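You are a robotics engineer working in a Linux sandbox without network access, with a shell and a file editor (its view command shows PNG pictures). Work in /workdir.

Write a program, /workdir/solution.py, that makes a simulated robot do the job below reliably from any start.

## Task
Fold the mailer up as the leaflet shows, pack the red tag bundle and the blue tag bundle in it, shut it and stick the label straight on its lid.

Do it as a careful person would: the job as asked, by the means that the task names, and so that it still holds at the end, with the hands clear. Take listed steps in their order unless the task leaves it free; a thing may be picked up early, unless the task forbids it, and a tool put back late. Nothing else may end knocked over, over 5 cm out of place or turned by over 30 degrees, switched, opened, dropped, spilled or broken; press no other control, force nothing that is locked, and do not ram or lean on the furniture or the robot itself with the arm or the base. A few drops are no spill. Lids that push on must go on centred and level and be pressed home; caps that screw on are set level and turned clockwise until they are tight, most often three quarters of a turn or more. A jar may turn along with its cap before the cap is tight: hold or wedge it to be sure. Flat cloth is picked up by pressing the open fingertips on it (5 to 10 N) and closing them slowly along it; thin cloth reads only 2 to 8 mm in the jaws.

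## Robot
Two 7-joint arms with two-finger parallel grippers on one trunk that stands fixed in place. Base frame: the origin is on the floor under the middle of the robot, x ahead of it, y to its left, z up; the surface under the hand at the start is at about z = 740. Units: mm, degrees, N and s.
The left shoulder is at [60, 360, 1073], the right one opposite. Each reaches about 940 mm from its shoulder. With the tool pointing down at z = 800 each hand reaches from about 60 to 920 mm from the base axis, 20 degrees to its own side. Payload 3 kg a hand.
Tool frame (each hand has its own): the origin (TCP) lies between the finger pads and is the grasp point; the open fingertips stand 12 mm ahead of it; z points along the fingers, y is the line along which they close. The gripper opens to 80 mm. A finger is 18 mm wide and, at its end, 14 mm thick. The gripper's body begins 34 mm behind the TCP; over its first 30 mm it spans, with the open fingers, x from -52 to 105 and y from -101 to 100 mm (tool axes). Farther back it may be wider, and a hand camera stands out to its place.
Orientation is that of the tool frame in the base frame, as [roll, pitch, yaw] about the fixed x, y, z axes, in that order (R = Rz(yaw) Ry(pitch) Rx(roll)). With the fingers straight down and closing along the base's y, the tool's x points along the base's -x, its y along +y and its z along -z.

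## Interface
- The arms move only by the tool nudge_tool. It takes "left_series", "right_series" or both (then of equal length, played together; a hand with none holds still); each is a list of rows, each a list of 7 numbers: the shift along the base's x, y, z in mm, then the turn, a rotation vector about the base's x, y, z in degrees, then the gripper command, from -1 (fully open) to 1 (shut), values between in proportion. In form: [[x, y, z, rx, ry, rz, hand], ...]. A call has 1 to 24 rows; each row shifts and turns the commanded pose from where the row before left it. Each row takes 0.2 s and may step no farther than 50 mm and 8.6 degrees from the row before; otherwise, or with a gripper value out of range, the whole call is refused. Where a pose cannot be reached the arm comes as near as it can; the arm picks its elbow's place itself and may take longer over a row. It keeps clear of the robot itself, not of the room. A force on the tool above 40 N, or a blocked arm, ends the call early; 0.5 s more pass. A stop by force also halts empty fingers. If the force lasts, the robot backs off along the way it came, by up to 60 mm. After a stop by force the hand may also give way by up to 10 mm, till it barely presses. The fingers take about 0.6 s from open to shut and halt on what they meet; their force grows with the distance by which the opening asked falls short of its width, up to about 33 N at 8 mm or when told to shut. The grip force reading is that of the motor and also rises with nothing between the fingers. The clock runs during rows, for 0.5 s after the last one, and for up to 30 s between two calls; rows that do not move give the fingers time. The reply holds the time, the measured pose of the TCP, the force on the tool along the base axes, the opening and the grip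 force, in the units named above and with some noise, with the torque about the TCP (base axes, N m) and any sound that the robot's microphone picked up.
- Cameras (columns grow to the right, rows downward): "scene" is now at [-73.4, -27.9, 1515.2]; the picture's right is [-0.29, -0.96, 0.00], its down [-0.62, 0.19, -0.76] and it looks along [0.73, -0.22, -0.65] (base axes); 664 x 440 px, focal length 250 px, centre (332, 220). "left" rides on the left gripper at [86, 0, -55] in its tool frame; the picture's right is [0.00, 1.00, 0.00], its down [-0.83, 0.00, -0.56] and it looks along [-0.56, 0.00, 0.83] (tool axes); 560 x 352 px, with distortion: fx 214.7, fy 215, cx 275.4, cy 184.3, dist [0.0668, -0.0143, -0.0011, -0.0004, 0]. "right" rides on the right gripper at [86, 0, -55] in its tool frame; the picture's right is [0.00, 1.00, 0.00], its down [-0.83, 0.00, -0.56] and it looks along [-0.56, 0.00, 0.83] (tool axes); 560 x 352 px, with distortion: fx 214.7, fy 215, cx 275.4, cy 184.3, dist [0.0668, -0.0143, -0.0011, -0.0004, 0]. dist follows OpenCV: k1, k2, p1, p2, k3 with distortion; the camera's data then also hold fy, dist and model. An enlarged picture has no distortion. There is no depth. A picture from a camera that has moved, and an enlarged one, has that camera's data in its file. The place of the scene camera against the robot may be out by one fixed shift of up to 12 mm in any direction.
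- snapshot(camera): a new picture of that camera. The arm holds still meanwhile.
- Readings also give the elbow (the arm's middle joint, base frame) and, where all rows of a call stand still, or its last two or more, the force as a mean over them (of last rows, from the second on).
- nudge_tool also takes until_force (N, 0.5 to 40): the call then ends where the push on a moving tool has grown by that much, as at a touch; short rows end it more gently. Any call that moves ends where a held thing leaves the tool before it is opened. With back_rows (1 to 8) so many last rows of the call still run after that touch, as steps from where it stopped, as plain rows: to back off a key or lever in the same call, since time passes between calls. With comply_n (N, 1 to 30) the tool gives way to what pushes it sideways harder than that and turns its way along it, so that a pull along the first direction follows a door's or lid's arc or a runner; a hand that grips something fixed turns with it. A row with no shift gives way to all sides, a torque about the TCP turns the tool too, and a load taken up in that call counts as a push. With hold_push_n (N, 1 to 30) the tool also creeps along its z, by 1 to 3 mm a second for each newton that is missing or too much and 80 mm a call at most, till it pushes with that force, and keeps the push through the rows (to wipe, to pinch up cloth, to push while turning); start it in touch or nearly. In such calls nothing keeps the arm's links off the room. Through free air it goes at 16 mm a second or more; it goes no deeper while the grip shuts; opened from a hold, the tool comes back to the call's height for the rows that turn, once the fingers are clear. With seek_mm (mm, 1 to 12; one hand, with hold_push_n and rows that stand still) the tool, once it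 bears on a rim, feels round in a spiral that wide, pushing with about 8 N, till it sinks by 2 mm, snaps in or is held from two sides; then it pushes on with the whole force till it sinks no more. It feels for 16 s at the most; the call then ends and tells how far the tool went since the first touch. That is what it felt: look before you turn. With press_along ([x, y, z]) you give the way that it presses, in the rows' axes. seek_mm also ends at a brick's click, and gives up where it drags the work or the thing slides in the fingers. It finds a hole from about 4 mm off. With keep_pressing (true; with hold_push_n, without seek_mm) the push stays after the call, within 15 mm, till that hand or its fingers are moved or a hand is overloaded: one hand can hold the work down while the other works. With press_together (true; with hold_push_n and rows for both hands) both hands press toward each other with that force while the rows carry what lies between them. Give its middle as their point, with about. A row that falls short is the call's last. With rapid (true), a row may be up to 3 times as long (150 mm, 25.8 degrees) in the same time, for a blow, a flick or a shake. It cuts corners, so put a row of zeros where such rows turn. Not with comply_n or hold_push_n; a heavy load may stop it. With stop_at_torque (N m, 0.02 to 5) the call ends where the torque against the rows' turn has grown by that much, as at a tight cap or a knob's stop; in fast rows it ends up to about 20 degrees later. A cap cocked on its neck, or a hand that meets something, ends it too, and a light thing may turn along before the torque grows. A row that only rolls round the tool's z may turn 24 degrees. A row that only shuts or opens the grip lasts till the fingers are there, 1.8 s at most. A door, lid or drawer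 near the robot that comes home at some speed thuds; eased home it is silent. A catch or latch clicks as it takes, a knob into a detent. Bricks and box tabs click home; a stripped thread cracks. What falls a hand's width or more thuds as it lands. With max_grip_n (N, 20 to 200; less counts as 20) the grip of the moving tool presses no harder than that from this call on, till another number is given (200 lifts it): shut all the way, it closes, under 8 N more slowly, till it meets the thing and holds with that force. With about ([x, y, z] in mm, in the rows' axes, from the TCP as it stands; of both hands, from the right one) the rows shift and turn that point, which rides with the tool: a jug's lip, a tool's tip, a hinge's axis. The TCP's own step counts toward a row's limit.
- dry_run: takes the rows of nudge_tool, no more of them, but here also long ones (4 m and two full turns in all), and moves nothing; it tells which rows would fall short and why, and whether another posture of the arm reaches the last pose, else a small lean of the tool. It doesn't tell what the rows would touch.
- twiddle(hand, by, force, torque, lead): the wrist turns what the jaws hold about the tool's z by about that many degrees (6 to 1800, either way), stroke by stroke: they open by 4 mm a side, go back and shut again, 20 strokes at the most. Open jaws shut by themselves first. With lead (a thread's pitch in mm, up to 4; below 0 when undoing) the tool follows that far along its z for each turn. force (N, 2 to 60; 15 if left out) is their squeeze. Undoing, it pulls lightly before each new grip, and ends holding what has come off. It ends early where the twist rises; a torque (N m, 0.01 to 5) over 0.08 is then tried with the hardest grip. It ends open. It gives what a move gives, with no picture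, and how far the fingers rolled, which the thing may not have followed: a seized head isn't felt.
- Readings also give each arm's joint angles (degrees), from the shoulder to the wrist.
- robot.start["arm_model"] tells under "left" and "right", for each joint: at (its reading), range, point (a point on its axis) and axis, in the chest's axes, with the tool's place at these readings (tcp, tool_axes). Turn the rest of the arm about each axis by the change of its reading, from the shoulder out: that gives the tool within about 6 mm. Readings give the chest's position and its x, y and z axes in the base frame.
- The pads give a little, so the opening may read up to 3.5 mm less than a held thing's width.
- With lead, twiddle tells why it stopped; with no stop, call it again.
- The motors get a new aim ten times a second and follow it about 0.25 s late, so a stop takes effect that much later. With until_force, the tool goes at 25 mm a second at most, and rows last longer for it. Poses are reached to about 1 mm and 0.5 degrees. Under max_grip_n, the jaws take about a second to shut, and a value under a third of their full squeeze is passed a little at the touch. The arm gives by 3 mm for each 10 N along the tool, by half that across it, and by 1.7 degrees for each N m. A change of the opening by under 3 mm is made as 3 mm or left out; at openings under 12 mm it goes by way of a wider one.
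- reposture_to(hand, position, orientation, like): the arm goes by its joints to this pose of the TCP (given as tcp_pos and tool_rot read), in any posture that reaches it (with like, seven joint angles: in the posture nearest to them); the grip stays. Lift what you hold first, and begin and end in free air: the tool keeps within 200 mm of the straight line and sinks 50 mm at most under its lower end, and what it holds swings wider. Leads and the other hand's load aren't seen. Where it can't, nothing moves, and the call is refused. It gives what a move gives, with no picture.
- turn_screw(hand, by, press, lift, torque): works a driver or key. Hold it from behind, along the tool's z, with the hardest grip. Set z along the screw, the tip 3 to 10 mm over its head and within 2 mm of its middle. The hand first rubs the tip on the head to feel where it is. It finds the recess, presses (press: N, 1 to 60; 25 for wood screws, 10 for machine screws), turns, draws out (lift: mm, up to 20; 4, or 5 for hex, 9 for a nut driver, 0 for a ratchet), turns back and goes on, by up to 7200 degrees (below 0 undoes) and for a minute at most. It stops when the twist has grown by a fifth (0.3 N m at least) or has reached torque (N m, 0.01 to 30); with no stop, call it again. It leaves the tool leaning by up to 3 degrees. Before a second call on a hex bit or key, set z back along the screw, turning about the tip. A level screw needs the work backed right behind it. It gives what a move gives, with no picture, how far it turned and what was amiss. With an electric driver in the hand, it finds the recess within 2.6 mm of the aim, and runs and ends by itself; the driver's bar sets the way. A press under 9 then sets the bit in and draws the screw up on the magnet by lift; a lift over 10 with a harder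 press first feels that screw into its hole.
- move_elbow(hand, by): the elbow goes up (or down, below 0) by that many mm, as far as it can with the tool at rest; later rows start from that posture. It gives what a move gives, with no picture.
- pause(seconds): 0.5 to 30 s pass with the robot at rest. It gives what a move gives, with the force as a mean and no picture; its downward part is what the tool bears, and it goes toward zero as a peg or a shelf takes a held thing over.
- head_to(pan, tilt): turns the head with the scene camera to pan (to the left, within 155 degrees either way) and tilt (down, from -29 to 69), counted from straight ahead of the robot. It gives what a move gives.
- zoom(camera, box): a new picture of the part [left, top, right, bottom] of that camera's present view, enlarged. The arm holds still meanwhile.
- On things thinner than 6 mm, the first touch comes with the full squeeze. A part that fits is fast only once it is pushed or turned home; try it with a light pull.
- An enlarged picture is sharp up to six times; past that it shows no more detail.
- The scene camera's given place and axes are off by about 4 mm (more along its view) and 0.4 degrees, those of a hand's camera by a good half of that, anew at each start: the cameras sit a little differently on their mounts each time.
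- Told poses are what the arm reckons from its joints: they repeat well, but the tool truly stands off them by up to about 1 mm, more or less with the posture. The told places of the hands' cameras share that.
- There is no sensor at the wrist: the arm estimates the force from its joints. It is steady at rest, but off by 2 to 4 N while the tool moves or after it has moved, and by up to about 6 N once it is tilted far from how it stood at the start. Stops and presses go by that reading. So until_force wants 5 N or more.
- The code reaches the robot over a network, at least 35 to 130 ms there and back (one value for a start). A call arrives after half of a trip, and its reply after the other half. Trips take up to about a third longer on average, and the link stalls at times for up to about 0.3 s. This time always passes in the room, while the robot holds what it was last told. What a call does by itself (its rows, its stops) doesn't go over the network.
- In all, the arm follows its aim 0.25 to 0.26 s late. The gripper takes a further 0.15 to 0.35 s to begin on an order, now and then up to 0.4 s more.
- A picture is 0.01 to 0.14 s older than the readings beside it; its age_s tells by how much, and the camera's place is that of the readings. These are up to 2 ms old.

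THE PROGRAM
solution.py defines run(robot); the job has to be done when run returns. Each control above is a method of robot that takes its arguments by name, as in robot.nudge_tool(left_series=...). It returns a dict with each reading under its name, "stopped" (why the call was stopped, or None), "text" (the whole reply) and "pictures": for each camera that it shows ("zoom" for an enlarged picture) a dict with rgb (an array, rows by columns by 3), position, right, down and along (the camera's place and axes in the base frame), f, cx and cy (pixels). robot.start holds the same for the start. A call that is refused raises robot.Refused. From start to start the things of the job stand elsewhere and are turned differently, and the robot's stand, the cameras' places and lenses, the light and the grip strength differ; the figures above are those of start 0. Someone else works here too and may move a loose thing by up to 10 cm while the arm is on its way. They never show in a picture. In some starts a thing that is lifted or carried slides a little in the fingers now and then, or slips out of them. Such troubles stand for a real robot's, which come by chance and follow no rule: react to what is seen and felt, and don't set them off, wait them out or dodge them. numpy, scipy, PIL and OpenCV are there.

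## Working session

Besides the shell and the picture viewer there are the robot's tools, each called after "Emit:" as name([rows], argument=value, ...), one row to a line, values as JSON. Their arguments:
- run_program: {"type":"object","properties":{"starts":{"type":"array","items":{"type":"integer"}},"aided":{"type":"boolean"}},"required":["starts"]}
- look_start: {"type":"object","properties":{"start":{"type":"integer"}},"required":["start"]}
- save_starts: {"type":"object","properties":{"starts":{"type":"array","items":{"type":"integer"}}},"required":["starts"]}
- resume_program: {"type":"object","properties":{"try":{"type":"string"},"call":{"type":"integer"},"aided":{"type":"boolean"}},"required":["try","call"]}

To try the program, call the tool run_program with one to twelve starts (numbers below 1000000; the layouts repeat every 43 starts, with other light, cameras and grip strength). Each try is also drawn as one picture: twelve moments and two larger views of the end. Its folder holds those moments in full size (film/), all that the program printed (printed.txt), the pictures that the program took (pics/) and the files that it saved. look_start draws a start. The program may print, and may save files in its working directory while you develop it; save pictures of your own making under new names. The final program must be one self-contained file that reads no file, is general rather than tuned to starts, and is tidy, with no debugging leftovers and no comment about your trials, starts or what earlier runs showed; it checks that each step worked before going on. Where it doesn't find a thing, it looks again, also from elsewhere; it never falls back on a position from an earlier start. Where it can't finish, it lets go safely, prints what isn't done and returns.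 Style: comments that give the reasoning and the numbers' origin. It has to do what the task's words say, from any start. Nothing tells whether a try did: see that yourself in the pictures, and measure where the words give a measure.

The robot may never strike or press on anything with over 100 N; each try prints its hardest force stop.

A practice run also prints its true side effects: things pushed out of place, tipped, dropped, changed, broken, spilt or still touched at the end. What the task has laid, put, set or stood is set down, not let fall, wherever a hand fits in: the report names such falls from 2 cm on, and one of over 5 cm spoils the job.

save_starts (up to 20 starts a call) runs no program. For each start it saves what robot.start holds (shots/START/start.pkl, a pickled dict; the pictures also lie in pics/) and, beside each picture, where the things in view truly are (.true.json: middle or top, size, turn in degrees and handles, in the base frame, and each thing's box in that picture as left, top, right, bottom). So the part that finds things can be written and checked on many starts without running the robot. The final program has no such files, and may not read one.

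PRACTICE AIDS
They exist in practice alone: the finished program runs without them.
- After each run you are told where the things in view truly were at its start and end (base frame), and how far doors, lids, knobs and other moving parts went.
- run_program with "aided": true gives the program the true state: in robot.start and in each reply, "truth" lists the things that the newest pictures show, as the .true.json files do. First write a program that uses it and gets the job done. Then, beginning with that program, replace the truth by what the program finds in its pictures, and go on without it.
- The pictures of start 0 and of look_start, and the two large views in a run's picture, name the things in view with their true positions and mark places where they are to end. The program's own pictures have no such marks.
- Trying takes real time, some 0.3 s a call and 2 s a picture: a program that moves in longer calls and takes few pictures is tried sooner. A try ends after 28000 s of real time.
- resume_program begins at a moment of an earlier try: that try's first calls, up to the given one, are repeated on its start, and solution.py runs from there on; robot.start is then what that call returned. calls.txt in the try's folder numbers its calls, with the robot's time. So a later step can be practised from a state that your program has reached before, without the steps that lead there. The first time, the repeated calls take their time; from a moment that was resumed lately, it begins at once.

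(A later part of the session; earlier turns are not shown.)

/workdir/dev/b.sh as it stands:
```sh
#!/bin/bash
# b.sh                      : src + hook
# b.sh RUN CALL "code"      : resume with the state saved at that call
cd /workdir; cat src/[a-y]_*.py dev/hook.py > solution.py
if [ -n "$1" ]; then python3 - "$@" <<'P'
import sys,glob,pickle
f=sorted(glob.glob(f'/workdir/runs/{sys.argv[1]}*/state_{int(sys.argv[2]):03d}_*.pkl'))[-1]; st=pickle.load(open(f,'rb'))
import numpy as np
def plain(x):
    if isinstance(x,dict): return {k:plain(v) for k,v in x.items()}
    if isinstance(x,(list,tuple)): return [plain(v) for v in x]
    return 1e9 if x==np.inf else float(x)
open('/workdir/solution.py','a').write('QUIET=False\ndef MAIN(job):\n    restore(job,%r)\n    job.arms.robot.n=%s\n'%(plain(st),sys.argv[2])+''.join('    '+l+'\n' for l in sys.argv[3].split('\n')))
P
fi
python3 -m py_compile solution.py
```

```bash
cd /workdir; cat src/a_geometry.py src/b_card.py src/c_vision.py
```

```text
"""Fold a die-cut mailer, pack two tag bundles in it, shut it and stick the label on its lid.

The order is the leaflet's: front and back wall, on each side the ears and the double wall over them, the lid's
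wings, the bundles, the lid with its tuck flap, the label.

Things are found by colour and measured by laying their known outline on the picture; for the mailer that outline
follows its folds, so the same fit also tells whether a fold has held. Whatever is about to be touched is looked at
again from close by, since it may have been moved. Units are mm, degrees, N and s.
"""
import contextlib
import copy
import math

import cv2
import numpy as np
from scipy import ndimage, optimize
from scipy.spatial.transform import Rotation

TABLE = 740.0       # height of the table top in the base frame
TOP_THICKNESS = 30.0
X, Y, Z = np.eye(3)


class Trouble(Exception):
    """A step did not work; the message says what was seen or felt."""


# ------------------------------------------------------------------ geometry

def cos(deg):
    return np.cos(np.radians(deg))


def sin(deg):
    return np.sin(np.radians(deg))


def wrap(deg, period=360):
    return (deg + period / 2) % period - period / 2


def heading(deg):
    return np.array([cos(deg), sin(deg), 0.0])


def turn(axis, deg):
    return Rotation.from_rotvec(np.asarray(axis) * np.radians(deg) / np.linalg.norm(axis)).as_matrix()


def steps(start, end, most):
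    """Even steps of at most `most`, without the start and with the end."""
    return np.linspace(start, end, max(1, math.ceil(abs(end - start) / most - 1e-6)) + 1)[1:]


class Frame:
    """A place on the table. Calling it turns its own coordinates (z above the table) into base ones."""

    def __init__(self, x, y, yaw):
        self.x, self.y, self.yaw = float(x), float(y), float(yaw)
        self.origin = np.array([x, y, TABLE])
        self.axes = np.array([heading(yaw), heading(yaw + 90), Z]).T

    def __call__(self, x, y, z=0.0):
        return self.origin + self.way(x, y, z)

    def way(self, x, y, z=0.0):
        return self.axes @ np.array([x, y, z], float)

    def to_base(self, points):
        return self.origin + points @ self.axes.T

    def to_own(self, points):
        return (points - self.origin) @ self.axes

    def toward(self, other, share):
        x, y, _ = self.origin + (other.origin - self.origin) * share
        return Frame(x, y, self.yaw + wrap(other.yaw - self.yaw) * share)

    def gap(self, other, radius=100):
        """How far a point that far from the middle moves, at most, between the two places."""
        return np.linalg.norm(other.origin - self.origin) + radius * abs(np.radians(wrap(other.yaw - self.yaw)))


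# ------------------------------------------------------------------ the mailer's shape
# Own axes: origin in the middle of the floor panel, x to the right, y toward the lid.
# All sizes are measured on top views of the flat blank.

HALF_CARD = 1.25    # half the card's thickness; creases lie this high above the table
DEPTH = 54.0        # from the middle to the front and back creases
WIDTH = 88.3        # from the middle to the side creases
WALL = 57.0         # height of the walls
LID = 104.6         # from the lid's crease to the tuck flap's
RIM = WALL + HALF_CARD


def oblong(x0, x1, y0, y1):
    return [(x0, y0), (x1, y0), (x1, y1), (x0, y1)]


def list_panels():
    """name: (parent, a point on the crease, the axis it folds up about, outline in the flat blank)."""
    ear = [(85, 57.5), (131.5, 57.5), (135.5, 61), (135.5, 94), (111, 108), (85, 109.5)]
    wing = [(77, 114), (88, 115.5), (100, 124), (111, 138), (125.5, 158), (125.5, 192.5), (77, 210)]
    tuck = [(-72.5, 215.6), (72.5, 215.6), (72.5, 252), (58, 267), (-58, 267), (-72.5, 252)]
    panels = {'floor': (None, (0, 0), X, oblong(-WIDTH, WIDTH, -DEPTH, DEPTH)),
              'front': ('floor', (0, -DEPTH), -X, oblong(-85, 85, -111, -DEPTH)),
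              'back': ('floor', (0, DEPTH), X, oblong(-85, 85, DEPTH, 111)),
              'lid': ('back', (0, 111), X, oblong(-77.5, 77.5, 111, 215.6)),
              'tuck': ('lid', (0, 215.6), X, tuck)}
    for side, s in (('right', 1), ('left', -1)):
        for name, parent, x, outline in (
                ('front ear', 'front', 85, [(x, -y) for x, y in ear]),
                ('back ear', 'back', 85, ear),
                ('wing', 'lid', 77, wing),
                ('outer', 'floor', WIDTH, oblong(WIDTH, 145.3, -55.7, 55.7)),
                ('top', side + ' outer', 145.3, oblong(145.3, 152, -52, 52)),
                ('inner', side + ' top', 152, [(152, -52), (209, -49), (209, 49), (152, 52)])):
            panels[f'{side} {name}'] = (parent, (s * x, 0), -s * Y, [(s * u, v) for u, v in outline])
    return panels


PANELS = list_panels()


def panel_poses(folds):
    """One 4 x 4 matrix for each panel, from the flat blank to the mailer folded by these angles."""
    poses = {None: np.eye(4)}
    for name, (parent, point, axis, _) in PANELS.items():
        poses[name] = poses[parent]
        if folds.get(name):
            crease, fold = np.array([*point, HALF_CARD]), np.eye(4)
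            fold[:3, :3] = turn(axis, folds[name])
            fold[:3, 3] = crease - fold[:3, :3] @ crease
            poses[name] = poses[parent] @ fold
    return np.array([poses[name] for name in PANELS])


class Shape:
    """Flat faces and points along their borders, each riding on one part (a panel) of a thing."""

    def __init__(self, outlines, heights, poses):
        self.poses, self.faces = poses, []
        border, inside = [], []
        for part, outline in enumerate(np.array(o, float) for o in outlines):
            for z in heights:
                self.faces.append((part, np.c_[outline, np.full(len(outline), z)]))
                for a, b in zip(outline, np.roll(outline, -1, 0)):
                    count = max(1, int(np.linalg.norm(b - a) / 5))
                    along = (b - a) / np.linalg.norm(b - a)
                    border += [(part, *(a + (b - a) * (k + .5) / count), z, *along, 0) for k in range(count)]
            low, high = outline.min(0) + 5, outline.max(0) - 5
            inside += [(part, x, y, max(heights))
                       for x in np.linspace(low[0], high[0], int((high - low)[0] / 20) + 2)
                       for y in np.linspace(low[1], high[1], int((high - low)[1] / 20) + 2)
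                       if cv2.pointPolygonTest(outline.astype(np.float32), (x, y), True) > 3]
        self.border, self.inside = np.array(border), np.array(inside)

    def place(self, rows, frame, folds):
        """Base coordinates of rows of (part, x, y, z)."""
        poses = self.poses(folds)[rows[:, 0].astype(int)]
        return frame.to_base(np.einsum('nij,nj->ni', poses[:, :3, :3], rows[:, 1:4]) + poses[:, :3, 3])

    def polygons(self, frame, folds):
        poses = self.poses(folds)
        return [frame.to_base(face @ poses[part, :3, :3].T + poses[part, :3, 3]) for part, face in self.faces]


MAILER = Shape([panel[3] for panel in PANELS.values()], (0, 2 * HALF_CARD), panel_poses)


def level_pose(folds):
    """Pose of a level face at the height folds['z']."""
    pose = np.eye(4)
    pose[2, 3] = folds['z']
    return pose[None]


BUNDLE = Shape([oblong(-46, 46, -19.5, 19.5)], (0,), level_pose)    # the top tag
LABEL = Shape([oblong(-30, 30, -42.5, 42.5)], (0,), level_pose)     # its text reads upright from -y
BUNDLE_HEIGHT = 17.0
FEEDER_HEIGHT = 75.0


# ------------------------------------------------------------------ seeing

class View:
    """A picture, its camera and what its colours say.

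    `casts` lists the colour casts found in that camera's pictures so far; this picture's is added.
    """

    def __init__(self, data, mount, casts):
        self.data, self.mount = data, mount
        self.height, self.width = data['rgb'].shape[:2]
        self.rgb = cv2.GaussianBlur(data['rgb'].astype(np.float32), (0, 0), .7)
        r, g, b = np.moveaxis(self.rgb + 6, 2, 0)      # the 6 quiets the grain in dark places
        self.value, self.warmth = self.rgb.max(2), r - g
        # In a hand's picture the fingers, which mirror the table's green, reach up to row 241.
        self.clear = np.ones_like(g, bool)
        self.clear[238:] = data.get('dist') is None
        # Log ratios to green do not change with the light's strength. Typical (red, blue): table (-0.33, -0.27),
        # card (0.2, -0.33), red tags (1.1, 0.1), blue tags (-0.4, 0.42), paper (0, -0.03).
        ratios = np.log(np.array([r, b]) / g)
        casts += self.cast(ratios)
        red, blue = ratios - np.median(casts or [(0, 0)], 0)[:, None, None]
        red = np.where(self.rgb[..., 0] > 248, np.maximum(red, .05), red)      # overexposed card or paper
        self.table = (red < -.09) & (blue < -.07) & (blue > -.57) & (self.value > 15)
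        self.green = self.table & (red + blue < -.3)      # the room's walls are a paler green
        self.card = (red > .02) & (red < .7) & (blue < -.16) & (self.value > 25)
        self.red = (red > .55) & (blue > -.2)
        self.blue = (blue > .24) & (red < -.05) & (self.value > 25)
        self.paper = (abs(red - .04) < .18) & (abs(blue) < .15) & (self.value > 85)

    def cast(self, ratios):
        """In a list: how far the well-lit table is off its typical colour. Empty if too little of it shows.

        Under a green cast the room's walls pass for green too, so only the work area is sampled.
        """
        spots = self.project(WORK_AREA)
        red, blue, light = (self.sample(image, spots) for image in (*ratios, self.rgb[..., 1] * self.clear))
        green = (red < -.12) & (blue < 0) & (light > 30)
        if green.sum() < 100:
            return []
        green &= light >= np.median(light[green])
        return [(np.median(red[green]) + .33, np.median(blue[green]) + .27)]

    def camera(self, mount=None):
        """Place and axes of the camera, set right by `mount`: a shift and a turn (degrees) in its own axes."""
        mount = self.mount if mount is None else mount
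        axes = np.array([self.data[k] for k in ('right', 'down', 'along')], float)
        return (self.data['position'] + mount[:3] @ axes,
                Rotation.from_rotvec(np.radians(mount[3:])).as_matrix() @ axes)

    def carried(self, old, new):
        """The same picture, with the camera and all that it sees carried along from one pose to another."""
        rotation = new.axes @ old.axes.T
        view = copy.copy(self)
        view.data = {**self.data, **{k: rotation @ self.data[k] for k in ('right', 'down', 'along')},
                     'position': new.place + rotation @ (self.data['position'] - old.place)}
        return view

    def project(self, points, mount=None):
        """Pixels of base points; those behind or far beside the camera land well outside the picture."""
        place, axes = self.camera(mount)
        x, y, z = np.moveaxis((points - place) @ axes.T, -1, 0)
        x, y = x / np.maximum(z, 1), y / np.maximum(z, 1)
        if self.data.get('dist') is not None:
            k1, k2, p1, p2, k3 = self.data['dist']
            r2 = np.minimum(x * x + y * y, 3)
            scale = 1 + r2 * (k1 + r2 * (k2 + r2 * k3))
            cx, cy = np.clip(x, -2, 2), np.clip(y, -2, 2)
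            x, y = (x * scale + 2 * p1 * cx * cy + p2 * (r2 + 2 * cx * cx),
                    y * scale + 2 * p2 * cx * cy + p1 * (r2 + 2 * cy * cy))
        f = self.data['f']
        return np.stack([self.data['cx'] + f * x, self.data['cy'] + self.data.get('fy', f) * y], -1)

    @staticmethod
    def sample(image, pixels):
        return ndimage.map_coordinates(image.astype(np.float32), [pixels[..., 1], pixels[..., 0]], order=1)

    def cover(self, polygons):
        """The pixels that these faces cover."""
        mask = np.zeros((self.height, self.width), np.uint8)
        for polygon in polygons:
            sides = zip(polygon, np.roll(polygon, -1, 0))
            rim = np.concatenate([np.linspace(a, b, 4, endpoint=False) for a, b in sides])      # the lens bends them
            cv2.fillPoly(mask, [np.round(np.clip(self.project(rim), -2e4, 2e4) * 16).astype(np.int32)], 1, shift=4)
        return mask

    def from_above(self, image, z=0.0):
        """The image as it lies on the level z above the table, on the grid MAP."""
        return self.sample(image, self.project(MAP + Z * z))


CELL = 3.0          # mm; about one pixel of the scene camera on the table
MAP = np.stack([*np.meshgrid(np.arange(150, 1100, CELL), np.arange(-750, 700, CELL), indexing='ij')], -1)
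MAP = np.dstack([MAP, np.full(MAP.shape[:2], TABLE)])
WORK_AREA = np.array([(x, y, TABLE) for x in range(150, 790, 9) for y in range(-550, 550, 9)])     # short of any wall


def search(view, score, shape, folds, guess, reach, swing):
    """The place within `reach` mm and `swing` degrees of the guess where the shape covers most of `score`."""
    points = shape.place(shape.inside, Frame(0, 0, 0), folds) - Z * TABLE
    while reach > 3:
        shifts = np.linspace(-reach, reach, 2 * int(np.clip(reach / 22, 4, 20)) + 1)
        shifts = np.array([(guess.x + x, guess.y + y, TABLE) for x in shifts for y in shifts])
        turns = np.linspace(-swing, swing, 2 * int(np.clip(swing / 10, 3, 18)) + 1)
        means = np.array([view.sample(score, view.project(
            shifts[:, None] + points @ Frame(0, 0, guess.yaw + a).axes.T)).mean(1) for a in turns])
        # Near-equal places are averaged, because the points keep off the border and so leave some play.
        a, k = np.unravel_index(means.argmax(), means.shape)
        close = np.argwhere(means >= means.max() - .002)
        close = close[(abs(close[:, 0] - a) <= 2) & (np.linalg.norm(shifts[close[:, 1]] - shifts[k], axis=1) < 25)]
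        guess = Frame(*shifts[close[:, 1], :2].mean(0), guess.yaw + turns[close[:, 0]].mean())
        reach, swing = 1.2 * (shifts[1, 1] - shifts[0, 1]), 1.2 * (turns[1] - turns[0])
    return guess, means.max()


def match_border(view, shape, frame, folds, colours, reach):
    """Pair the shape's outline in the picture with steps from the thing's colour to its ground's.

    Gives the border rows that found a step within `reach` pixels, the step's pixel and the way across it.
    """
    thing, ground, contrast = colours(view)
    rows = shape.border
    pixels = view.project(shape.place(rows, frame, folds))
    along = view.project(shape.place(np.c_[rows[:, 0], rows[:, 1:4] + rows[:, 4:]], frame, folds)) - pixels
    across = along[:, ::-1] * (1, -1) / np.maximum(np.linalg.norm(along, axis=1), 1e-6)[:, None]
    cover = view.cover(shape.polygons(frame, folds))
    ahead, behind = view.sample(cover, pixels + 1.6 * across), view.sample(cover, pixels - 1.6 * across)
    across *= np.sign(behind - ahead)[:, None]
    keep = (abs(ahead - behind) > .6) & (abs(pixels - (view.width / 2, view.height / 2)) <
                                         (view.width / 2 - 6, view.height / 2 - 6)).all(1)
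    rows, pixels, across = rows[keep], pixels[keep], across[keep]
    offsets = np.arange(-reach - 5, reach + 5.1, .5)
    line = pixels[:, None] + offsets[:, None] * across[:, None]
    thing, ground, contrast = (view.sample(image, line) for image in (thing, ground, contrast))
    # At each offset: the thing 2 to 5 pixels inward, its ground as far outward, and the level midway between.
    count = len(offsets) - 20
    inward = lambda a: np.mean([a[:, k:k + count] for k in range(0, 7, 2)], 0)
    outward = lambda a: np.mean([a[:, k:k + count] for k in range(14, 21, 2)], 0)
    level = contrast[:, 10:-10] - (inward(contrast) + outward(contrast)) / 2
    good = (inward(thing) > .6) & (outward(ground) > .6)
    crossing = good[:, :-1] & (level[:, :-1] > 0) & (level[:, 1:] <= 0)
    offsets = offsets[10:-11] + .5 * level[:, :-1] / np.maximum(level[:, :-1] - level[:, 1:], 1e-6)
    nearest = np.where(crossing, abs(offsets), np.inf).argmin(1)
    offsets, found = offsets[np.arange(len(rows)), nearest], crossing.any(1)
    return rows[found], (pixels + offsets[:, None] * across)[found], across[found]


def card_on_table(view):
    return view.card, view.table, view.warmth


class Fit:
    """A shape laid on its outline in some views.

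    `loose` gives, for each fold to be measured along with the place, how many degrees its guess may be off.
    With `mounts` (one camera name for each view) those cameras' mounting errors are solved for too.
    """

    def __init__(self, views, shape, frame, folds=None, loose=None, colours=card_on_table,
                 reaches=(12, 6, 3, 2), mounts=()):
        folds, loose, names = folds or {}, loose or {}, sorted(set(mounts))
        start = np.array([frame.x, frame.y, frame.yaw, *(folds[k] for k in loose), *np.zeros(6 * len(names))])
        # A hand camera is said to be off by about 2 mm and 0.25 degrees.
        spread = np.array([30, 30, 15, *loose.values(), *[2, 2, 3, .25, .25, .25] * len(names)])

        def unpack(state):
            self.frame = Frame(*state[:3])
            self.folds = {**folds, **dict(zip(loose, state[3:]))}
            self.mounts = dict(zip(names, state[3 + len(loose):].reshape(-1, 6)))
            for view, name in zip(views, mounts):
                view.mount = self.mounts[name]

        def misses(state):
            unpack(state)
            return np.concatenate([
                ((view.project(shape.place(rows, self.frame, self.folds)) - pixels) * across).sum(1)
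                for view, (rows, pixels, across) in zip(views, pairs)])

        state = start
        for reach in reaches:
            unpack(state)
            pairs = [match_border(view, shape, self.frame, self.folds, colours, reach) for view in views]
            # Neighbouring points err alike, so each counts for less than its half pixel of scatter suggests.
            state = optimize.least_squares(
                lambda s: np.r_[misses(s) / 2, (s - start) / spread], state,
                loss='soft_l1', f_scale=reach / 8, x_scale=spread, max_nfev=12).x
        self.views, self.support = views, int((abs(misses(state)) < 1.2).sum())
        # The share of the thing's surface where the ground shows instead: near zero if the fit is right.
        # Faces that are seen within 10 degrees of edge-on tell nothing.
        inside = shape.place(shape.inside, self.frame, self.folds)
        normals = shape.place(shape.inside + (0, 0, 0, 1), self.frame, self.folds) - inside

        def bare(view):
            rays = inside - view.camera()[0]
            facing = abs((rays * normals).sum(1)) > sin(10) * np.linalg.norm(rays, axis=1)
            return (view.sample(colours(view)[1] & view.clear, view.project(inside)) * facing).mean()

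        self.bare = max(map(bare, views))

    def merit(self):
        return self.support * (1 - 5 * self.bare)


def patches(mask):
    """(frame, length, width) of each patch of a mask on the grid MAP; the frame's x runs along the length."""
    mask = cv2.morphologyEx(mask.astype(np.uint8), cv2.MORPH_CLOSE, np.ones((5, 5), np.uint8))   # closes over print
    mask = cv2.morphologyEx(mask, cv2.MORPH_OPEN, cv2.getStructuringElement(cv2.MORPH_ELLIPSE, (7, 7)))  # drops glints
    labels, count = ndimage.label(mask)
    for k in range(1, count + 1):
        (x, y), (a, b), yaw = cv2.minAreaRect(MAP[labels == k][:, :2].astype(np.float32))
        yield Frame(x, y, yaw + 90 * (b > a)), max(a, b) + CELL, min(a, b) + CELL


def see_edge(view):
    """x of the table's front edge, which runs square to the robot; None if too little of it shows."""
    green = view.from_above(view.green) > .5
    other = (view.from_above(np.ones_like(view.green)) > .5) & ~green
    # Every place votes that has 24 mm of green beyond it and as much of something else before it.
    begins = np.all([np.roll(green, -k, 0) & np.roll(other, k + 1, 0) for k in range(8)], 0)
    votes = (begins & (abs(MAP[..., 1]) < 550))[8:-8].sum(1)
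    x = MAP[8:-8, 0, 0] - CELL / 2
    peak = np.convolve(votes, np.ones(5), 'same').argmax()
    near = abs(x - x[peak]) < 7
    if votes[near].sum() < 80:
        return None
    # From in front, the green begins at the foot of the top's front face.
    x, place = np.average(x[near], weights=votes[near]), view.camera()[0]
    return x + max(x - place[0], 0) * TOP_THICKNESS / (place[2] - TABLE)


def see_leaflet(view, edge):
    """x of the nearest point of the leaflet, the one white patch much larger than the label; or infinity."""
    before_robot = (MAP[..., 0] > edge + 100) & (abs(MAP[..., 1]) < 320)
    white = (view.from_above(view.paper) > .5) & before_robot
    labels, count = ndimage.label(ndimage.binary_opening(white, np.ones((3, 3))))
    return min([np.inf, *(MAP[labels == k][:, 0].min() for k in range(1, count + 1)
                          if (labels == k).sum() * CELL ** 2 > 12000)])


def see_bundles(view, colour, edge):
    """Frames of the patches on the table that have a bundle's colour and size, the likeliest first."""
    mask = getattr(view, colour) & (view.value > 45)      # the feeder's dark sides are bluish
    colours = lambda v: (mask, ~mask, v.rgb[..., 0 if colour == 'red' else 2] - v.rgb[..., 1])
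    found = [(abs(length - 92) + abs(width - 39), frame)
             for frame, length, width in patches(view.from_above(mask, BUNDLE_HEIGHT) > .5)
             if 60 < length < 112 and 25 < width < 56 and frame.x > edge - 20]
    return [Fit([view], BUNDLE, frame, {'z': BUNDLE_HEIGHT}, None, colours, (12, 6, 3)).frame
            for _, frame in sorted(found, key=lambda f: f[0])]


def see_packed(view, colour, box):
    """That colour's middle x and foremost y in the box; None unless it covers a third of a bundle's top."""
    grid = np.array([(x, y, BUNDLE_HEIGHT) for x in np.arange(-78, 79, CELL) for y in np.arange(-51, 52, CELL)])
    shows = view.sample(getattr(view, colour), view.project(box.to_base(grid))) > .5
    return (grid[shows, 0].mean(), np.percentile(grid[shows, 1], 2)) if shows.sum() * CELL ** 2 > 1200 else None


def fit_label(view, frame, z):
    return Fit([view], LABEL, frame, {'z': z}, None,
               lambda v: (v.paper, ~v.paper, v.rgb.min(2)), (12, 8, 4, 2))


def see_label(view, edge):
    """Frame of the label, with its free end toward -y; or None. It is the white oblong on a near-black block."""
    value, paper, other = (view.from_above(image, FEEDER_HEIGHT) for image in (view.value, view.paper, ~view.green))
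    paper = cv2.morphologyEx(paper, cv2.MORPH_CLOSE, np.ones((5, 5), np.uint8))     # closes over print
    paper *= (MAP[..., 0] > edge) & (MAP[..., 1] < 0)       # on the table, and on the right hand's side
    around = MAP[:71, :71] - MAP[35, 35]
    mean = lambda image, part: cv2.filter2D(image.astype(np.float32), -1, part / part.sum())
    best, most = None, .57      # the label scores about 0.7, other white things beside dark ones up to 0.5
    for yaw in range(-150, -29, 4):     # the feeder faces whoever works here
        x, y, _ = np.moveaxis(around @ Frame(0, 0, yaw).axes, -1, 0)
        face = (abs(x) < 28) & (abs(y) < 40)
        # The block's top shows beside the label's fixed half and beyond that end.
        parts = [(abs(x - 43) < 10) & (abs(y - 42) < 42), (abs(x + 43) < 10) & (abs(y - 42) < 42),
                 (abs(x) < 53) & (abs(y - 66) < 19)]
        light = mean(value, face) + 1
        score = mean(paper, face) * np.min([mean(other, part) * (1 - mean(value, part) / light) for part in parts], 0)
        if score.max() > most:
            best, most = Frame(*MAP.reshape(-1, 3)[score.argmax(), :2], yaw), score.max()
    return best and fit_label(view, best, FEEDER_HEIGHT).frame


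def see_blank(view, edge):
    """Fit of the flat blank, wherever it lies on the table; or None."""
    # The floor is as brown as the card, so what lies before the edge counts neither for nor against a place.
    rim = [(edge, y) for y in np.linspace(-900, 900, 25)] + [(1500, 900), (1500, -900)]
    top = view.cover([np.array([(x, y, TABLE) for x, y in rim])])
    score = view.card * top - view.table.astype(float)
    frame, share = search(view, score, MAILER, {}, Frame(edge + 190, -50, 0), 380, 180)
    fit = Fit([view], MAILER, frame)
    return fit if share > .4 and fit.support > 120 and fit.bare < .04 else None
```

```bash
cd /workdir; cat src/d_robot.py; cat dev/load.py
```

```text
# ------------------------------------------------------------------ moving

HANDS = ('left', 'right')
TIP = 12.4          # fingertips ahead of the TCP
PALM = 34.0         # the gripper's body behind the TCP
FINGER = 14.0       # a fingertip's thickness
ELBOW_ROOM = 420.0  # a wall may stand 570 mm to the side, and the elbow takes up 120 mm
SHOULDER = {'left': np.array([60, 360, 1073.]), 'right': np.array([60, -360, 1073.])}
# Joint angles that lead reposture_to into the wanted posture. The arms are mirror images, so one set serves
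# both. All such sets come from the arm model, chosen to keep the joints off their limits.
AT_REST = (-12, -10, 0, 140, 0, 50, -12)
AT_TUCK = (21, 15, 2, 124, 38, 26, -82)
AT_ANCHOR = (-5, 46, 29, 105, 35, 40, -119)


class Pose:
    """Place of the TCP, the tool's axes as columns, and the opening in mm."""

    def __init__(self, place, axes, opening):
        self.place, self.axes, self.opening = np.asarray(place, float), axes, opening

    def shifted(self, shift):
        return Pose(self.place + shift, self.axes, self.opening)

    def raised(self, height):
        return self.shifted(Z * height)

    def backed(self, distance):
        return self.shifted(-self.axes[:, 2] * distance)

    def opened(self, opening):
        return Pose(self.place, self.axes, opening)

    def turned(self, point, axis, deg):
        rotation = turn(axis, deg)
        return Pose(point + rotation @ (self.place - point), rotation @ self.axes, self.opening)


def tool_axes(pointing, camera):
    """The fingers point along `pointing`, and the hand's camera stands out toward `camera`."""
    z = pointing / np.linalg.norm(pointing)
    x = camera - z * (camera @ z)
    x /= np.linalg.norm(x)
    return np.column_stack([x, np.cross(z, x), z])


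def downward(camera, toward=X, lean=0.0):
    """Tool axes pointing down, with the wrist leaning by `lean` degrees `toward` a level direction."""
    return turn(np.cross(Z, toward), lean) @ tool_axes(-Z, camera)


def at_rest(hand, height):
    """Beside the place where the mailer is folded."""
    return Pose((470, 470 if hand == 'left' else -370, TABLE + height), downward(-X), 80)


def stretch(hand, pose):
    """Shoulder to wrist, from the arm model: the wrist is 207 behind the TCP and 88 aside; 719 is full stretch."""
    wrist = pose.backed(207).place - SHOULDER[hand]
    along = wrist @ pose.axes[:, 2]
    return np.hypot(along, np.sqrt(wrist @ wrist - along ** 2) - 88)


class Section:
    """An upright plane across a crease, in which a hand folds: u runs along `way`, h up from `origin`.

    The jaws close in that plane. `roll` leans the wrist toward +u, `pitch` toward the camera's side.
    """

    def __init__(self, origin, way, camera):
        self.origin, self.way, self.camera = origin, way, camera

    def pose(self, u, h, roll, opening, across=0.0, ahead=0.0, pitch=0.0):
        """The point of the tool `across` toward +u and `ahead` of the TCP comes to (u, h)."""
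        rolled = turn(np.cross(Z, self.way), roll)
        place = self.origin + self.way * u + Z * h - rolled @ (self.way * across - Z * ahead)
        return Pose(place, rolled @ downward(self.camera, self.camera, pitch), opening)

    def arc(self, radius, fold, *rest, **options):
        """The same for a point on a flap that lay toward -u and is folded up by `fold`."""
        return self.pose(-radius * cos(fold), HALF_CARD + radius * sin(fold), *rest, **options)


class Arms:
    """The robot's controls, with poses in place of rows."""

    def __init__(self, robot):
        self.robot, self.reply, self.heard = robot, robot.start, ''
        self.aim = {hand: self.pose(hand) for hand in HANDS}
        self.model = robot.start.get('arm_model')
        self.mounts = {camera: np.zeros(6) for camera in (*HANDS, 'scene')}
        self.casts = {camera: [] for camera in self.mounts}

    def pose(self, hand):
        axes = Rotation.from_euler('xyz', self.reply[hand + '_tool_rot'], degrees=True).as_matrix()
        return Pose(self.reply[hand + '_tcp_pos'], axes, self.opening(hand))

    def opening(self, hand):
        return self.reply[hand + '_gripper_width']

    def sync(self, *hands):
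        """Rows count from the robot's own aim, which drifts from ours; at rest in free air it is the pose."""
        for hand in hands:
            self.aim[hand] = self.pose(hand).opened(self.aim[hand].opening)

    def call(self, control, **arguments):
        self.reply = getattr(self.robot, control)(**arguments)
        self.heard += ''.join(line for line in self.reply['text'].splitlines() if 'heard' in line)
        return self.reply

    def split(self, ways, step, swing):
        """For each hand, its aim and the poses from there on, all hands in step."""
        series = {hand: [self.aim[hand]] for hand in ways}
        for k in range(max(map(len, ways.values()))):
            legs = {hand: (series[hand][-1], way[min(k, len(way) - 1)]) for hand, way in ways.items()}
            count = max(1, *(math.ceil(max(np.linalg.norm(row[:3]) / step, np.linalg.norm(row[3:6]) / swing) - 1e-6)
                             for row in (self.row(*leg) for leg in legs.values())))
            for hand, (a, b) in legs.items():
                row = np.array(self.row(a, b))
                series[hand] += [Pose(a.place + row[:3] * t,
                                      Rotation.from_rotvec(np.radians(row[3:6]) * t).as_matrix() @ a.axes, b.opening)
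                                 for t in np.arange(1, count + 1) / count]
        return series

    @staticmethod
    def row(a, b):
        rotation = np.degrees(Rotation.from_matrix(b.axes @ a.axes.T).as_rotvec())
        return [*map(float, b.place - a.place), *map(float, rotation), float(np.clip(1 - b.opening / 40, -1, 1))]

    def move(self, left=None, right=None, step=40.0, swing=8.0, **options):
        """Take one hand or both through a pose or a list of poses; `step` and `swing` limit each 0.2 s."""
        ways = {hand: way if isinstance(way, list) else [way]
                for hand, way in zip(HANDS, (left, right)) if way is not None}
        jolts = 0
        for _ in range(8):
            series = self.split(ways, step, swing)
            for first in range(0, len(series[next(iter(ways))]) - 1, 24):
                part = {hand: poses[first:first + 25] for hand, poses in series.items()}
                reply = self.call('nudge_tool', **options, **{
                    hand + '_series': list(map(self.row, poses, poses[1:])) for hand, poses in part.items()})
                self.aim.update({hand: poses[-1] for hand, poses in part.items()})
                if reply['stopped'] or 'out of reach' in reply['text']:
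                    break
            else:
                return
            # A stop takes the press off a hand that holds the work down, so that hand has to press anew.
            pressing = {hand: [self.aim[hand]] for hand in HANDS if hand not in ways
                        and np.linalg.norm(self.aim[hand].place - self.pose(hand).place) > 2.5}
            self.sync(*HANDS)
            # A flap that slides off both fingers counts as a lost load, and card that catches for a moment as
            # an overload. Neither harms, so go on from the nearest row; the steps check their grips themselves.
            jolts += 'left the tool' not in reply['text']
            if jolts > 2 or not reply['stopped']:
                raise Trouble(f"the {' and '.join(ways)} hand stopped: {reply['stopped'] or 'out of reach'}")
            if 'blocked' in reply['stopped'] and reply['right_elbow'][1] < -ELBOW_ROOM:
                self.call('move_elbow', hand='right', by=40)        # raised, it comes in from the wall
            done = np.argmin(sum(np.linalg.norm([self.row(self.pose(hand), pose.opened(40)) for pose in poses], axis=1)
                                 for hand, poses in part.items()))
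            ways = {hand: poses[first + done:] + poses[-1:] for hand, poses in series.items()} | pressing
        raise Trouble('the moves kept ending early')

    def go(self, hand, way, **options):
        self.move(**{hand: way}, **options)

    def grip(self, hand, opening, rows=4, **options):
        """Set the opening in place; the fingers take up to 0.6 s and start 0.15 to 0.75 s late."""
        self.go(hand, [self.aim[hand].opened(opening)] * rows, **options)

    def feel(self, hand, pose):
        """Go straight toward a pose until the push has grown by 8 N, twice what the reading may be off."""
        poses = self.split({hand: [pose]}, max(5, np.linalg.norm(pose.place - self.aim[hand].place) / 24), 8)[hand]
        self.call('nudge_tool', until_force=8, **{hand + '_series': list(map(self.row, poses, poses[1:]))})
        self.sync(hand)

    def settle(self, hand, pose, **options):
        """Come to a pose in free air within a millimetre."""
        self.go(hand, [pose] * 2, **options)
        self.sync(hand)

    def swing_to(self, hand, pose, like):
        """Go by the joints, into the posture nearest to `like` (seven angles)."""
        # Where the robot finds no way, go by the resting place; a hand too near its shoulder goes outward first.
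        stops = [at_rest(hand, height) for height in (290, 460)]
        stops += [self.pose(hand).shifted(shift) for shift in ((60, 0, 20), (60, 60, 40), (120, 60, 60))]
        if not (self.try_swing(hand, pose, like)
                or any(self.try_swing(hand, stop, AT_REST) and self.try_swing(hand, pose, like) for stop in stops)):
            raise Trouble(f'the {hand} arm finds no way to its next place')

    def try_swing(self, hand, pose, like):
        # A swing that would dip by over 50 mm is refused, and one that ends higher dips less.
        orientation = Rotation.from_matrix(pose.axes).as_euler('xyz', degrees=True).tolist()
        for height in (0, 90, 200):
            try:
                reply = self.call('reposture_to', hand=hand, position=pose.raised(height).place.tolist(),
                                  orientation=orientation, like=list(map(float, like)))
            except self.robot.Refused:
                continue
            self.sync(hand)
            if reply['stopped']:
                raise Trouble(f"the {hand} arm stopped: {reply['stopped']}")
            if height:
                self.go(hand, pose.opened(self.aim[hand].opening))
            return True
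        return False

    def roomy_posture(self, hand, pose):
        """Joint angles for a pose that points outward, with all joints off their ends and the elbow in."""
        model = self.model[hand]
        low, high = np.array(model['range'], float).T
        room = max(ELBOW_ROOM, abs(pose.place[1]) - 40) - 50       # the elbow drifts out as the hand goes down
        low[5] = 10     # below this the hand folds against the forearm, and the wrist has to spin for the least move

        def misses(angles):
            tool = Pose(model['tcp'], np.transpose(model['tool_axes']), 0)
            for point, axis, angle in reversed(list(zip(model['point'], model['axis'], angles - model['at']))):
                tool = tool.turned(np.array(point), axis, angle)
            elbow = Pose(model['point'][3], np.eye(3), 0)
            for k in (2, 1, 0):
                elbow = elbow.turned(np.array(model['point'][k]), model['axis'][k], angles[k] - model['at'][k])
            # With the upper arm upright, joints 1 and 3 share an axis and could be wound against each other at no
            # cost; from there the least move would throw the elbow outward. So joint 3 is drawn toward zero.
            return np.r_[self.row(tool.shifted(self.reply['chest position']), pose)[:6],
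                         15 / (np.minimum(angles - low, high - angles) + 3),
                         max(abs(elbow.place[1]) - room, 0) / 15, angles[2] / 150]

        fits = [optimize.least_squares(misses, (-q3, 15, q3, 140, -100, 45, 20), bounds=(low, high), max_nfev=40)
                for q3 in (-20, 40)]
        return min(fits, key=lambda fit: fit.cost).x

    def wait(self, seconds):
        self.call('pause', seconds=seconds)

    def look(self, camera):
        return View(self.robot.snapshot(camera=camera)['pictures'][camera], self.mounts[camera], self.casts[camera])

    def zoom(self, view, centre, radius):
        """The scene camera's picture of that much round a point; `view` is a whole one from that camera."""
        middle = view.project(centre)
        half = min(radius * view.data['f'] / np.linalg.norm(centre - view.data['position']), view.width / 2 - 1)
        half = half * np.array([1, view.height / view.width])
        middle = np.clip(middle, half, (view.width - 1, view.height - 1) - half)
        box = [int(v) for v in (*(middle - half), *(middle + half))]
        return View(self.robot.zoom(camera='scene', box=box)['pictures']['zoom'], view.mount, self.casts['scene'])


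import sys,time; sys.path.insert(0,'/workdir/dev')
from util import *
import glob
for _f in sorted(glob.glob('/workdir/src/[a-y]_*.py')): exec(compile(open(_f).read(),_f,'exec'))
np.set_printoptions(precision=2,suppress=True,linewidth=170)
def draw(view,shape,frame,folds={},col=(255,0,255),im=None,k=1):
    im=cv2.resize(view.data['rgb'],None,fx=k,fy=k,interpolation=cv2.INTER_CUBIC) if im is None else im
    for u in view.project(shape.place(shape.border,frame,folds)):
        if abs(u).max()<3000: cv2.circle(im,tuple(np.round((u+.5)*k-.5).astype(int).tolist()),0,col,-1)
    return im
def sheet(ims,cols,name='/workdir/t.png'):
    h=max(i.shape[0] for i in ims); w=max(i.shape[1] for i in ims); W=np.zeros((h*((len(ims)+cols-1)//cols),w*cols,3),np.uint8)
    for k,i in enumerate(ims): W[h*(k//cols):h*(k//cols)+i.shape[0],w*(k%cols):w*(k%cols)+i.shape[1]]=i
    Image.fromarray(W).save(name)
def pic(run,n,cam=None):
    import glob,json
    from PIL import Image
    f=sorted(glob.glob(f'/workdir/runs/{run}*/pics/{n:03d}_{cam or "*"}.png'))[0]; d=json.load(open(f[:-3]+'json')); d['rgb']=np.array(Image.open(f).convert('RGB'))
    for k in('position','right','down','along'): d[k]=np.array(d[k],float)
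    return d
def state(run,call):
    import pickle
    return pickle.load(open(sorted(glob.glob(f'/workdir/runs/{run}*/state_{call:03d}_*'))[-1],'rb'))
def view_of(run,n,s):
    import os
    f=sorted(glob.glob(f'/workdir/runs/{run}*/pics/{n:03d}_*.png'))[0]; cam=os.path.basename(f)[4:-4]
    return View(pic(run,n),np.array(s['mounts'].get(cam,np.zeros(6))))
```

```bash
cd /workdir; dev/b.sh
```

```text
(no output)
```

Emit:
run_program(starts=[540,543], aided=true)

```text
start 540: the program ran to its end; ended at 844 s after 417 calls; force stops 0; side effects: none; picture: runs/234_start540/film.png
truly, at the start (base frame, mm): mailer middle [598.0, -170.0, 741.0], turned 21.0 degrees; red tag bundle middle [581.0, 274.0, 748.0], turned 1.0 degrees; mailer inside top [596.0, -167.0, 743.0], turned 21.0 degrees; blue tag bundle middle [615.0, 190.0, 748.0], turned 23.0 degrees; label middle [559.0, -483.0, 815.0], turned -64.0 degrees; mailer left front ear middle [525.0, -285.0, 741.0], turned to -0.0 degrees (shut 90.0, open 0.0); label feeder middle [596.0, -466.0, 777.0], turned -64.0 degrees; mailer front wall middle [627.0, -247.0, 741.0], turned to 0.0 degrees (shut 90.0, open 0.0); mailer left outer wall middle [488.0, -212.0, 741.0], turned to -0.0 degrees (shut 90.0, open 0.0); mailer left wall top middle [458.0, -223.0, 741.0], turned to -0.0 degrees (shut 90.0, open 0.0); mailer left inner wall middle [429.0, -234.0, 741.0], turned to -0.0 degrees (shut 90.0, open 0.0); mailer right front ear middle [728.0, -208.0, 741.0], turned to -0.0 degrees (shut 90.0, open 0.0); mailer left back ear middle [468.0, -133.0, 741.0], turned to 0.0 degrees (shut 90.0, open 0.0); mailer back wall middle [569.0, -93.0, 741.0], turned to -0.0 degrees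 (shut 90.0, open 0.0); mailer tuck flap middle [513.0, 55.0, 741.0], turned to -0.0 degrees (shut 90.0, open 0.0); mailer right outer wall middle [707.0, -129.0, 741.0], turned to -0.0 degrees (shut 90.0, open 0.0)
truly, at the end (base frame, mm): mailer middle [588.0, -51.0, 741.0], turned -111.0 degrees; red tag bundle middle [580.0, -82.0, 751.0], turned -23.0 degrees; mailer inside top [591.0, -53.0, 743.0], turned -111.0 degrees; blue tag bundle middle [604.0, -24.0, 751.0], turned -21.0 degrees; label middle [581.0, -70.0, 799.0], turned -112.0 degrees; label feeder middle [595.0, -466.0, 777.0], turned -65.0 degrees; head plate middle [640.0, 447.0, 758.0], turned 0.0 degrees; stripper plate middle [640.0, 525.0, 756.0], turned 0.0 degrees; plate rest middle [640.0, 486.0, 746.0], turned -90.0 degrees; hole punch middle [630.0, 620.0, 770.0], turned -90.0 degrees; mailer right wall top middle [557.0, -131.0, 799.0], turned to 87.0 degrees (shut 90.0, open 0.0); hole punch middle [675.0, 620.0, 770.0], turned -90.0 degrees; mailer right outer wall middle [556.0, -134.0, 770.0], turned to 89.5 degrees (shut 90.0, open 0.0); mailer right lid wing middle [560.0, -124.0, 775.0], turned to 88.9 degrees (shut 90.0, open 0.0); mailer right inner wall middle [558.0, -127.0, 771.0], turned to 92.3 degrees (shut 90.0, open 0.0); punch block middle [675.0, 620.0, 762.0], turned -90.0 degrees
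truly, parts that move: mailer left front ear turns from 90 (shut) to 0 (open) degrees: -0 at the start, -59.3 to 143.3 on the way, 89.5 at the end; mailer front wall turns from 90 (shut) to 0 (open) degrees: 0 at the start, 0 to 157.6 on the way, 89.4 at the end; mailer left outer wall turns from 90 (shut) to 0 (open) degrees: -0 at the start, -5.4 to 90.4 on the way, 89.5 at the end; mailer left wall top turns from 90 (shut) to 0 (open) degrees: -0 at the start, -2.4 to 99.3 on the way, 90.4 at the end; mailer left inner wall turns from 90 (shut) to 0 (open) degrees: -0 at the start, -2 to 99.9 on the way, 88.8 at the end; mailer right front ear turns from 90 (shut) to 0 (open) degrees: -0 at the start, -59.3 to 149.2 on the way, 89.5 at the end; mailer left back ear turns from 90 (shut) to 0 (open) degrees: 0 at the start, -1.2 to 127.3 on the way, 89.5 at the end; mailer back wall turns from 90 (shut) to 0 (open) degrees: -0 at the start, -0 to 91.3 on the way, 91 at the end
END lid 91.5 label 19.3,0.0,-0.7 [797.0, 800.0]

start 543: the program ran to its end; ended at 542 s after 276 calls; force stops 3, the hardest at 40 N; side effects: order box flap is still touched; picture: runs/234_start543/film.png
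truly, at the start (base frame, mm): mailer middle [488.0, -134.0, 741.0], turned 76.0 degrees; red tag bundle middle [499.0, 140.0, 748.0], turned 61.0 degrees; mailer inside top [484.0, -133.0, 743.0], turned 76.0 degrees; blue tag bundle middle [663.0, 161.0, 748.0], turned -44.0 degrees; label middle [439.0, -499.0, 815.0], turned -62.0 degrees; mailer right inner wall middle [533.0, 40.0, 741.0], turned to 0.0 degrees (shut 90.0, open 0.0); mailer right wall top middle [525.0, 10.0, 741.0], turned to 0.0 degrees (shut 90.0, open 0.0); mailer right outer wall middle [517.0, -21.0, 741.0], turned to -0.0 degrees (shut 90.0, open 0.0); mailer right back ear middle [436.0, -9.0, 741.0], turned to 0.0 degrees (shut 90.0, open 0.0); mailer right front ear middle [594.0, -50.0, 741.0], turned to -0.0 degrees (shut 90.0, open 0.0); mailer left front ear middle [539.0, -260.0, 741.0], turned to -0.0 degrees (shut 90.0, open 0.0); mailer left wall top middle [451.0, -279.0, 741.0], turned to 0.0 degrees (shut 90.0, open 0.0); mailer left inner wall middle [443.0, -309.0, 741.0], turned to 0.0 degrees (shut 90.0, open 0.0); label feeder middle [475.0, -480.0, 777.0], turned -62.0 degrees; mailer left outer wall middle [459.0, -248.0, 741.0], turned to -0.0 degrees (shut 90.0, open 0.0); mailer right lid wing middle [353.0, 1.0, 741.0], turned to 0.0 degrees (shut 90.0, open 0.0)
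truly, at the end (base frame, mm): mailer middle [460.0, -53.0, 742.0], turned -108.0 degrees; red tag bundle middle [657.0, 340.0, 748.0], turned 180.0 degrees; mailer inside top [464.0, -54.0, 743.0], turned -108.0 degrees; blue tag bundle middle [654.0, 420.0, 748.0], turned 0.0 degrees; label middle [439.0, -499.0, 815.0], turned -62.0 degrees; mailer left front ear middle [459.0, 41.0, 768.0], turned to 80.5 degrees (shut 90.0, open 0.0); mailer left outer wall middle [496.0, 58.0, 744.0], turned to 4.9 degrees (shut 90.0, open 0.0); mailer left back ear middle [519.0, 26.0, 769.0], turned to 69.4 degrees (shut 90.0, open 0.0); mailer tuck flap middle [504.0, -68.0, 928.0], turned to -2.9 degrees (shut 90.0, open 0.0); mailer left wall top middle [506.0, 88.0, 748.0], turned to 27.3 degrees (shut 90.0, open 0.0); mailer left inner wall middle [514.0, 113.0, 765.0], turned to -0.6 degrees (shut 90.0, open 0.0); mailer front wall middle [409.0, -37.0, 770.0], turned to 91.3 degrees (shut 90.0, open 0.0); mailer lid middle [508.0, -69.0, 851.0], turned to 4.3 degrees (shut 90.0, open 0.0); mailer right lid wing middle [478.0, -162.0, 852.0], turned to -1.2 degrees (shut 90.0, open 0.0); mailer left lid wing middle [539.0, 24.0, 852.0], turned to -1.2 degrees (shut 90.0, open 0.0); mailer back wall middle [512.0, -70.0, 770.0], turned to 89.6 degrees (shut 90.0, open 0.0)
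truly, parts that move: mailer right inner wall turns from 90 (shut) to 0 (open) degrees: 0 at the start, -2.3 to 107.7 on the way, 90.8 at the end; mailer right wall top turns from 90 (shut) to 0 (open) degrees: 0 at the start, -2.8 to 97 on the way, 88.5 at the end; mailer right outer wall turns from 90 (shut) to 0 (open) degrees: -0 at the start, -6 to 90.4 on the way, 89.5 at the end; mailer right back ear turns from 90 (shut) to 0 (open) degrees: 0 at the start, -6.7 to 136.6 on the way, 89.5 at the end; mailer right front ear turns from 90 (shut) to 0 (open) degrees: -0 at the start, -69.3 to 156.5 on the way, 89.5 at the end; mailer left front ear turns from 90 (shut) to 0 (open) degrees: -0 at the start, -69.3 to 142.8 on the way, 80.5 at the end; mailer left wall top turns from 90 (shut) to 0 (open) degrees: 0 at the start, -2.3 to 27.9 on the way, 27.3 at the end; mailer left inner wall turns from 90 (shut) to 0 (open) degrees: 0 at the start, -1.9 to 10.4 on the way, -0.6 at the end
   !56 row 10 (left hand): F passed its limit at 40 N (the readings are from after the stop); 
   !77 row 4 (left hand): F passed its limit at 40 N (the readings are from after the stop); 
   !78 row 4 (left hand): F passed its limit at 40 N (the readings are from after the stop); 
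TROUBLE 273 the left wall's tabs do not click into the floor [('lock_side', 1468)]
left [-83.9  -8.6  28.8] [ 0.9 -0.5  2.2] 15.0 [ 35.  30.   3. 129.  -4.  21.  23.]
right [ 51.6  47.5 202. ] [0.8 1.  0.2] 2.7 [ 23.  -1.   8. 146.  48.  21. -84.]
```

```bash
cd /workdir; sed -n '/change_sides/,$p' runs/234_start543/log.txt | head -30; grep -n "lock_side\|inspect\|raise_side\|ears" runs/234_start543/log.txt; ls runs/234_start543/*.pkl | tail -22; echo; tail -22 runs/234_start540/log.txt
```

```text
202 change_sides
  204 measure l err 3.4,0.9,0.4 n163 b0.00  | LFE=-32 L=4 RBE=90 RWT=88 TF=-3
  218 measure l err 2.9,-0.0,0.0 n191 b0.00 LBE~74 LFE~84 | LBE=70 LFE=80 L=4 RBE=90 RWT=88 TF=-3
218 ears l [ 0.9 -4.7 -1. ]
225 lift_flap l
  227 measure l err 3.9,0.3,0.1 n146 b0.00 LO~15 | BW=89 LWT=28 L=5 RBE=90 RIW=91 ROW=90 RWT=88 TF=-3
227 raise_side l [ 1.5 -5.3 -1. ]
233 roll_side l
  TAB l 10.2 z29.4 e0.4 F [-0.9  0.8  1.1] w9.5 O6.1 T27.9 I-0.7 tab198.2 b89.7 f89.6 l4.0
  TAB l 0.0 z30.0 e1.0 F [2.6 2.2 2.7] w2.7 O5.0 T27.9 I-0.7 tab198.9 b89.7 f90.2 l3.0
  TAB l 10.8 z29.3 e0.3 F [-0.3  0.6  1.8] w10.9 O5.3 T27.6 I-0.7 tab198.9 b89.6 f91.3 l3.7
  TAB l 9.8 z29.6 e0.6 F [-2.3  0.1  0.4] w9.5 O5.0 T27.6 I-0.7 tab199.1 b89.6 f91.3 l4.0
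  TAB l 11.4 z29.4 e0.4 F [-0.7 -0.5  0.9] w11.9 O4.9 T27.6 I-0.7 tab199.2 b89.6 f91.3 l3.9
  TAB l 10.2 z29.3 e0.3 F [-0.7  0.6  0.9] w9.5 O4.9 T27.6 I-0.7 tab199.2 b89.6 f91.3 l4.1
  TAB l 0.0 z30.0 e1.0 F [-1.2  0.9  3.3] w2.7 O5.0 T27.6 I-0.7 tab199.1 b89.6 f91.3 l3.1
  TAB l 10.8 z29.7 e0.7 F [-0.5 -0.5 -0.3] w10.9 O5.2 T27.3 I-0.6 tab199.1 b89.6 f91.3 l3.8
  TAB l 9.8 z29.3 e0.3 F [ 0.4 -0.8 -0.5] w9.5 O5.0 T27.3 I-0.6 tab199.2 b89.6 f91.3 l4.0
  TAB l 11.4 z29.6 e0.6 F [0.7 0.8 2. ] w11.9 O4.9 T27.3 I-0.6 tab199.3 b89.6 f91.3 l4.0
TROUBLE 273 the left wall's tabs do not click into the floor [('lock_side', 1468)]
left [-83.9  -8.6  28.8] [ 0.9 -0.5  2.2] 15.0 [ 35.  30.   3. 129.  -4.  21.  23.]
right [ 51.6  47.5 202. ] [0.8 1.  0.2] 2.7 [ 23.  -1.   8. 146.  48.  21. -84.]
BW=90 FW=91 LBE=69 LFE=80 LOW=5 LWT=27 L=4 TF=-3
BW=90 FW=91 LBE=69 LFE=80 LOW=5 LWT=27 L=4 TF=-3
BW=90 FW=91 LBE=69 LFE=80 LOW=5 LWT=27 L=4 TF=-3
34:168 ears r [ 0.  -5.2 -0.2]
39:180 raise_side r [ 1.5 -0.5 -0.8]
44:192 lock_side r
51:218 ears l [ 0.9 -4.7 -1. ]
54:227 raise_side l [ 1.5 -5.3 -1. ]
66:TROUBLE 273 the left wall's tabs do not click into the floor [('lock_side', 1468)]
runs/234_start543/state_152_back_wall.pkl
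runs/234_start543/state_154_measure.pkl
runs/234_start543/state_168_ears.pkl
runs/234_start543/state_168_measure.pkl
runs/234_start543/state_175_lift_flap.pkl
runs/234_start543/state_177_measure.pkl
runs/234_start543/state_179_renew_hold.pkl
runs/234_start543/state_180_measure.pkl
runs/234_start543/state_180_raise_side.pkl
runs/234_start543/state_186_roll_side.pkl
runs/234_start543/state_192_lock_side.pkl
runs/234_start543/state_198_measure.pkl
runs/234_start543/state_201_unmoved.pkl
runs/234_start543/state_202_change_sides.pkl
runs/234_start543/state_202_take_tuck.pkl
runs/234_start543/state_204_measure.pkl
runs/234_start543/state_218_ears.pkl
runs/234_start543/state_218_measure.pkl
runs/234_start543/state_225_lift_flap.pkl
runs/234_start543/state_227_measure.pkl
runs/234_start543/state_227_raise_side.pkl
runs/234_start543/state_233_roll_side.pkl

  341 measure r err 0.1,0.5,-0.4 n270 b0.00 RW~81 LW~88 L~-17 | BW=91 FW=90 LIW=89 LLW=88 LOW=90 LWT=90 L=-15 RIW=91 RLW=80 RWT=88 TF=57
342 put_back
348 wing r
  352 measure r err 0.7,0.7,0.0 n262 b0.00 RW~89 LW~87 L~-14 | BW=91 FW=90 LLW=88 LWT=90 L=-13 RFE=90 RIW=91 RLW=89 ROW=90 RWT=88 TF=57
355 carry_box
  357 measure r err 0.4,0.2,0.1 n238 b0.00 RW~89 LW~88 L~-14 | BW=91 FW=90 LIW=89 LLW=88 LWT=90 L=-13 RIW=92 RLW=89 ROW=90 RWT=87 TF=57
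358 put_back
358 set_wings
  361 unmoved r True
362 anchor
374 shut 90
  378 find_label 0.8,-0.6,0.4
388 take_label q [ -28.    4.   13.  146. -135.   27.   12.]
  391 measure l err 1.5,0.7,0.5 n320 b0.00  | BW=91 FW=89 LWT=90 L=91 RBE=90 RFE=90 RIW=92 RLW=89 ROW=90 RWT=87 TF=88
  392 sight_label (3.3, 0.2) turned -0.6 n52 [-30.   4.  49. 141.  62.  40. -31.] [ 156. -342. 1385.]
  395 unmoved r True
395 bring_label
402 stick_label
  405 measure r err 1.3,0.2,0.3 n169 b0.00  | BW=91 FW=89 LWT=90 L=92 RBE=90 RFE=90 RIW=92 RLW=89 ROW=90 RWT=87 TF=88
  415 measure r err 0.7,0.4,0.3 n184 b0.00  | BW=91 FW=89 LWT=90 L=92 RBE=90 RFE=90 RIW=92 RLW=89 ROW=90 RWT=87 TF=88
416 smooth_label
END lid 91.5 label 19.3,0.0,-0.7 [797.0, 800.0]
```

```bash
cd /workdir; dev/b.sh 234_start543 218 "trace_all(job, cams=('left',), hs='lr')
job.lift_flap('left')"
```

```text
(no output)
```

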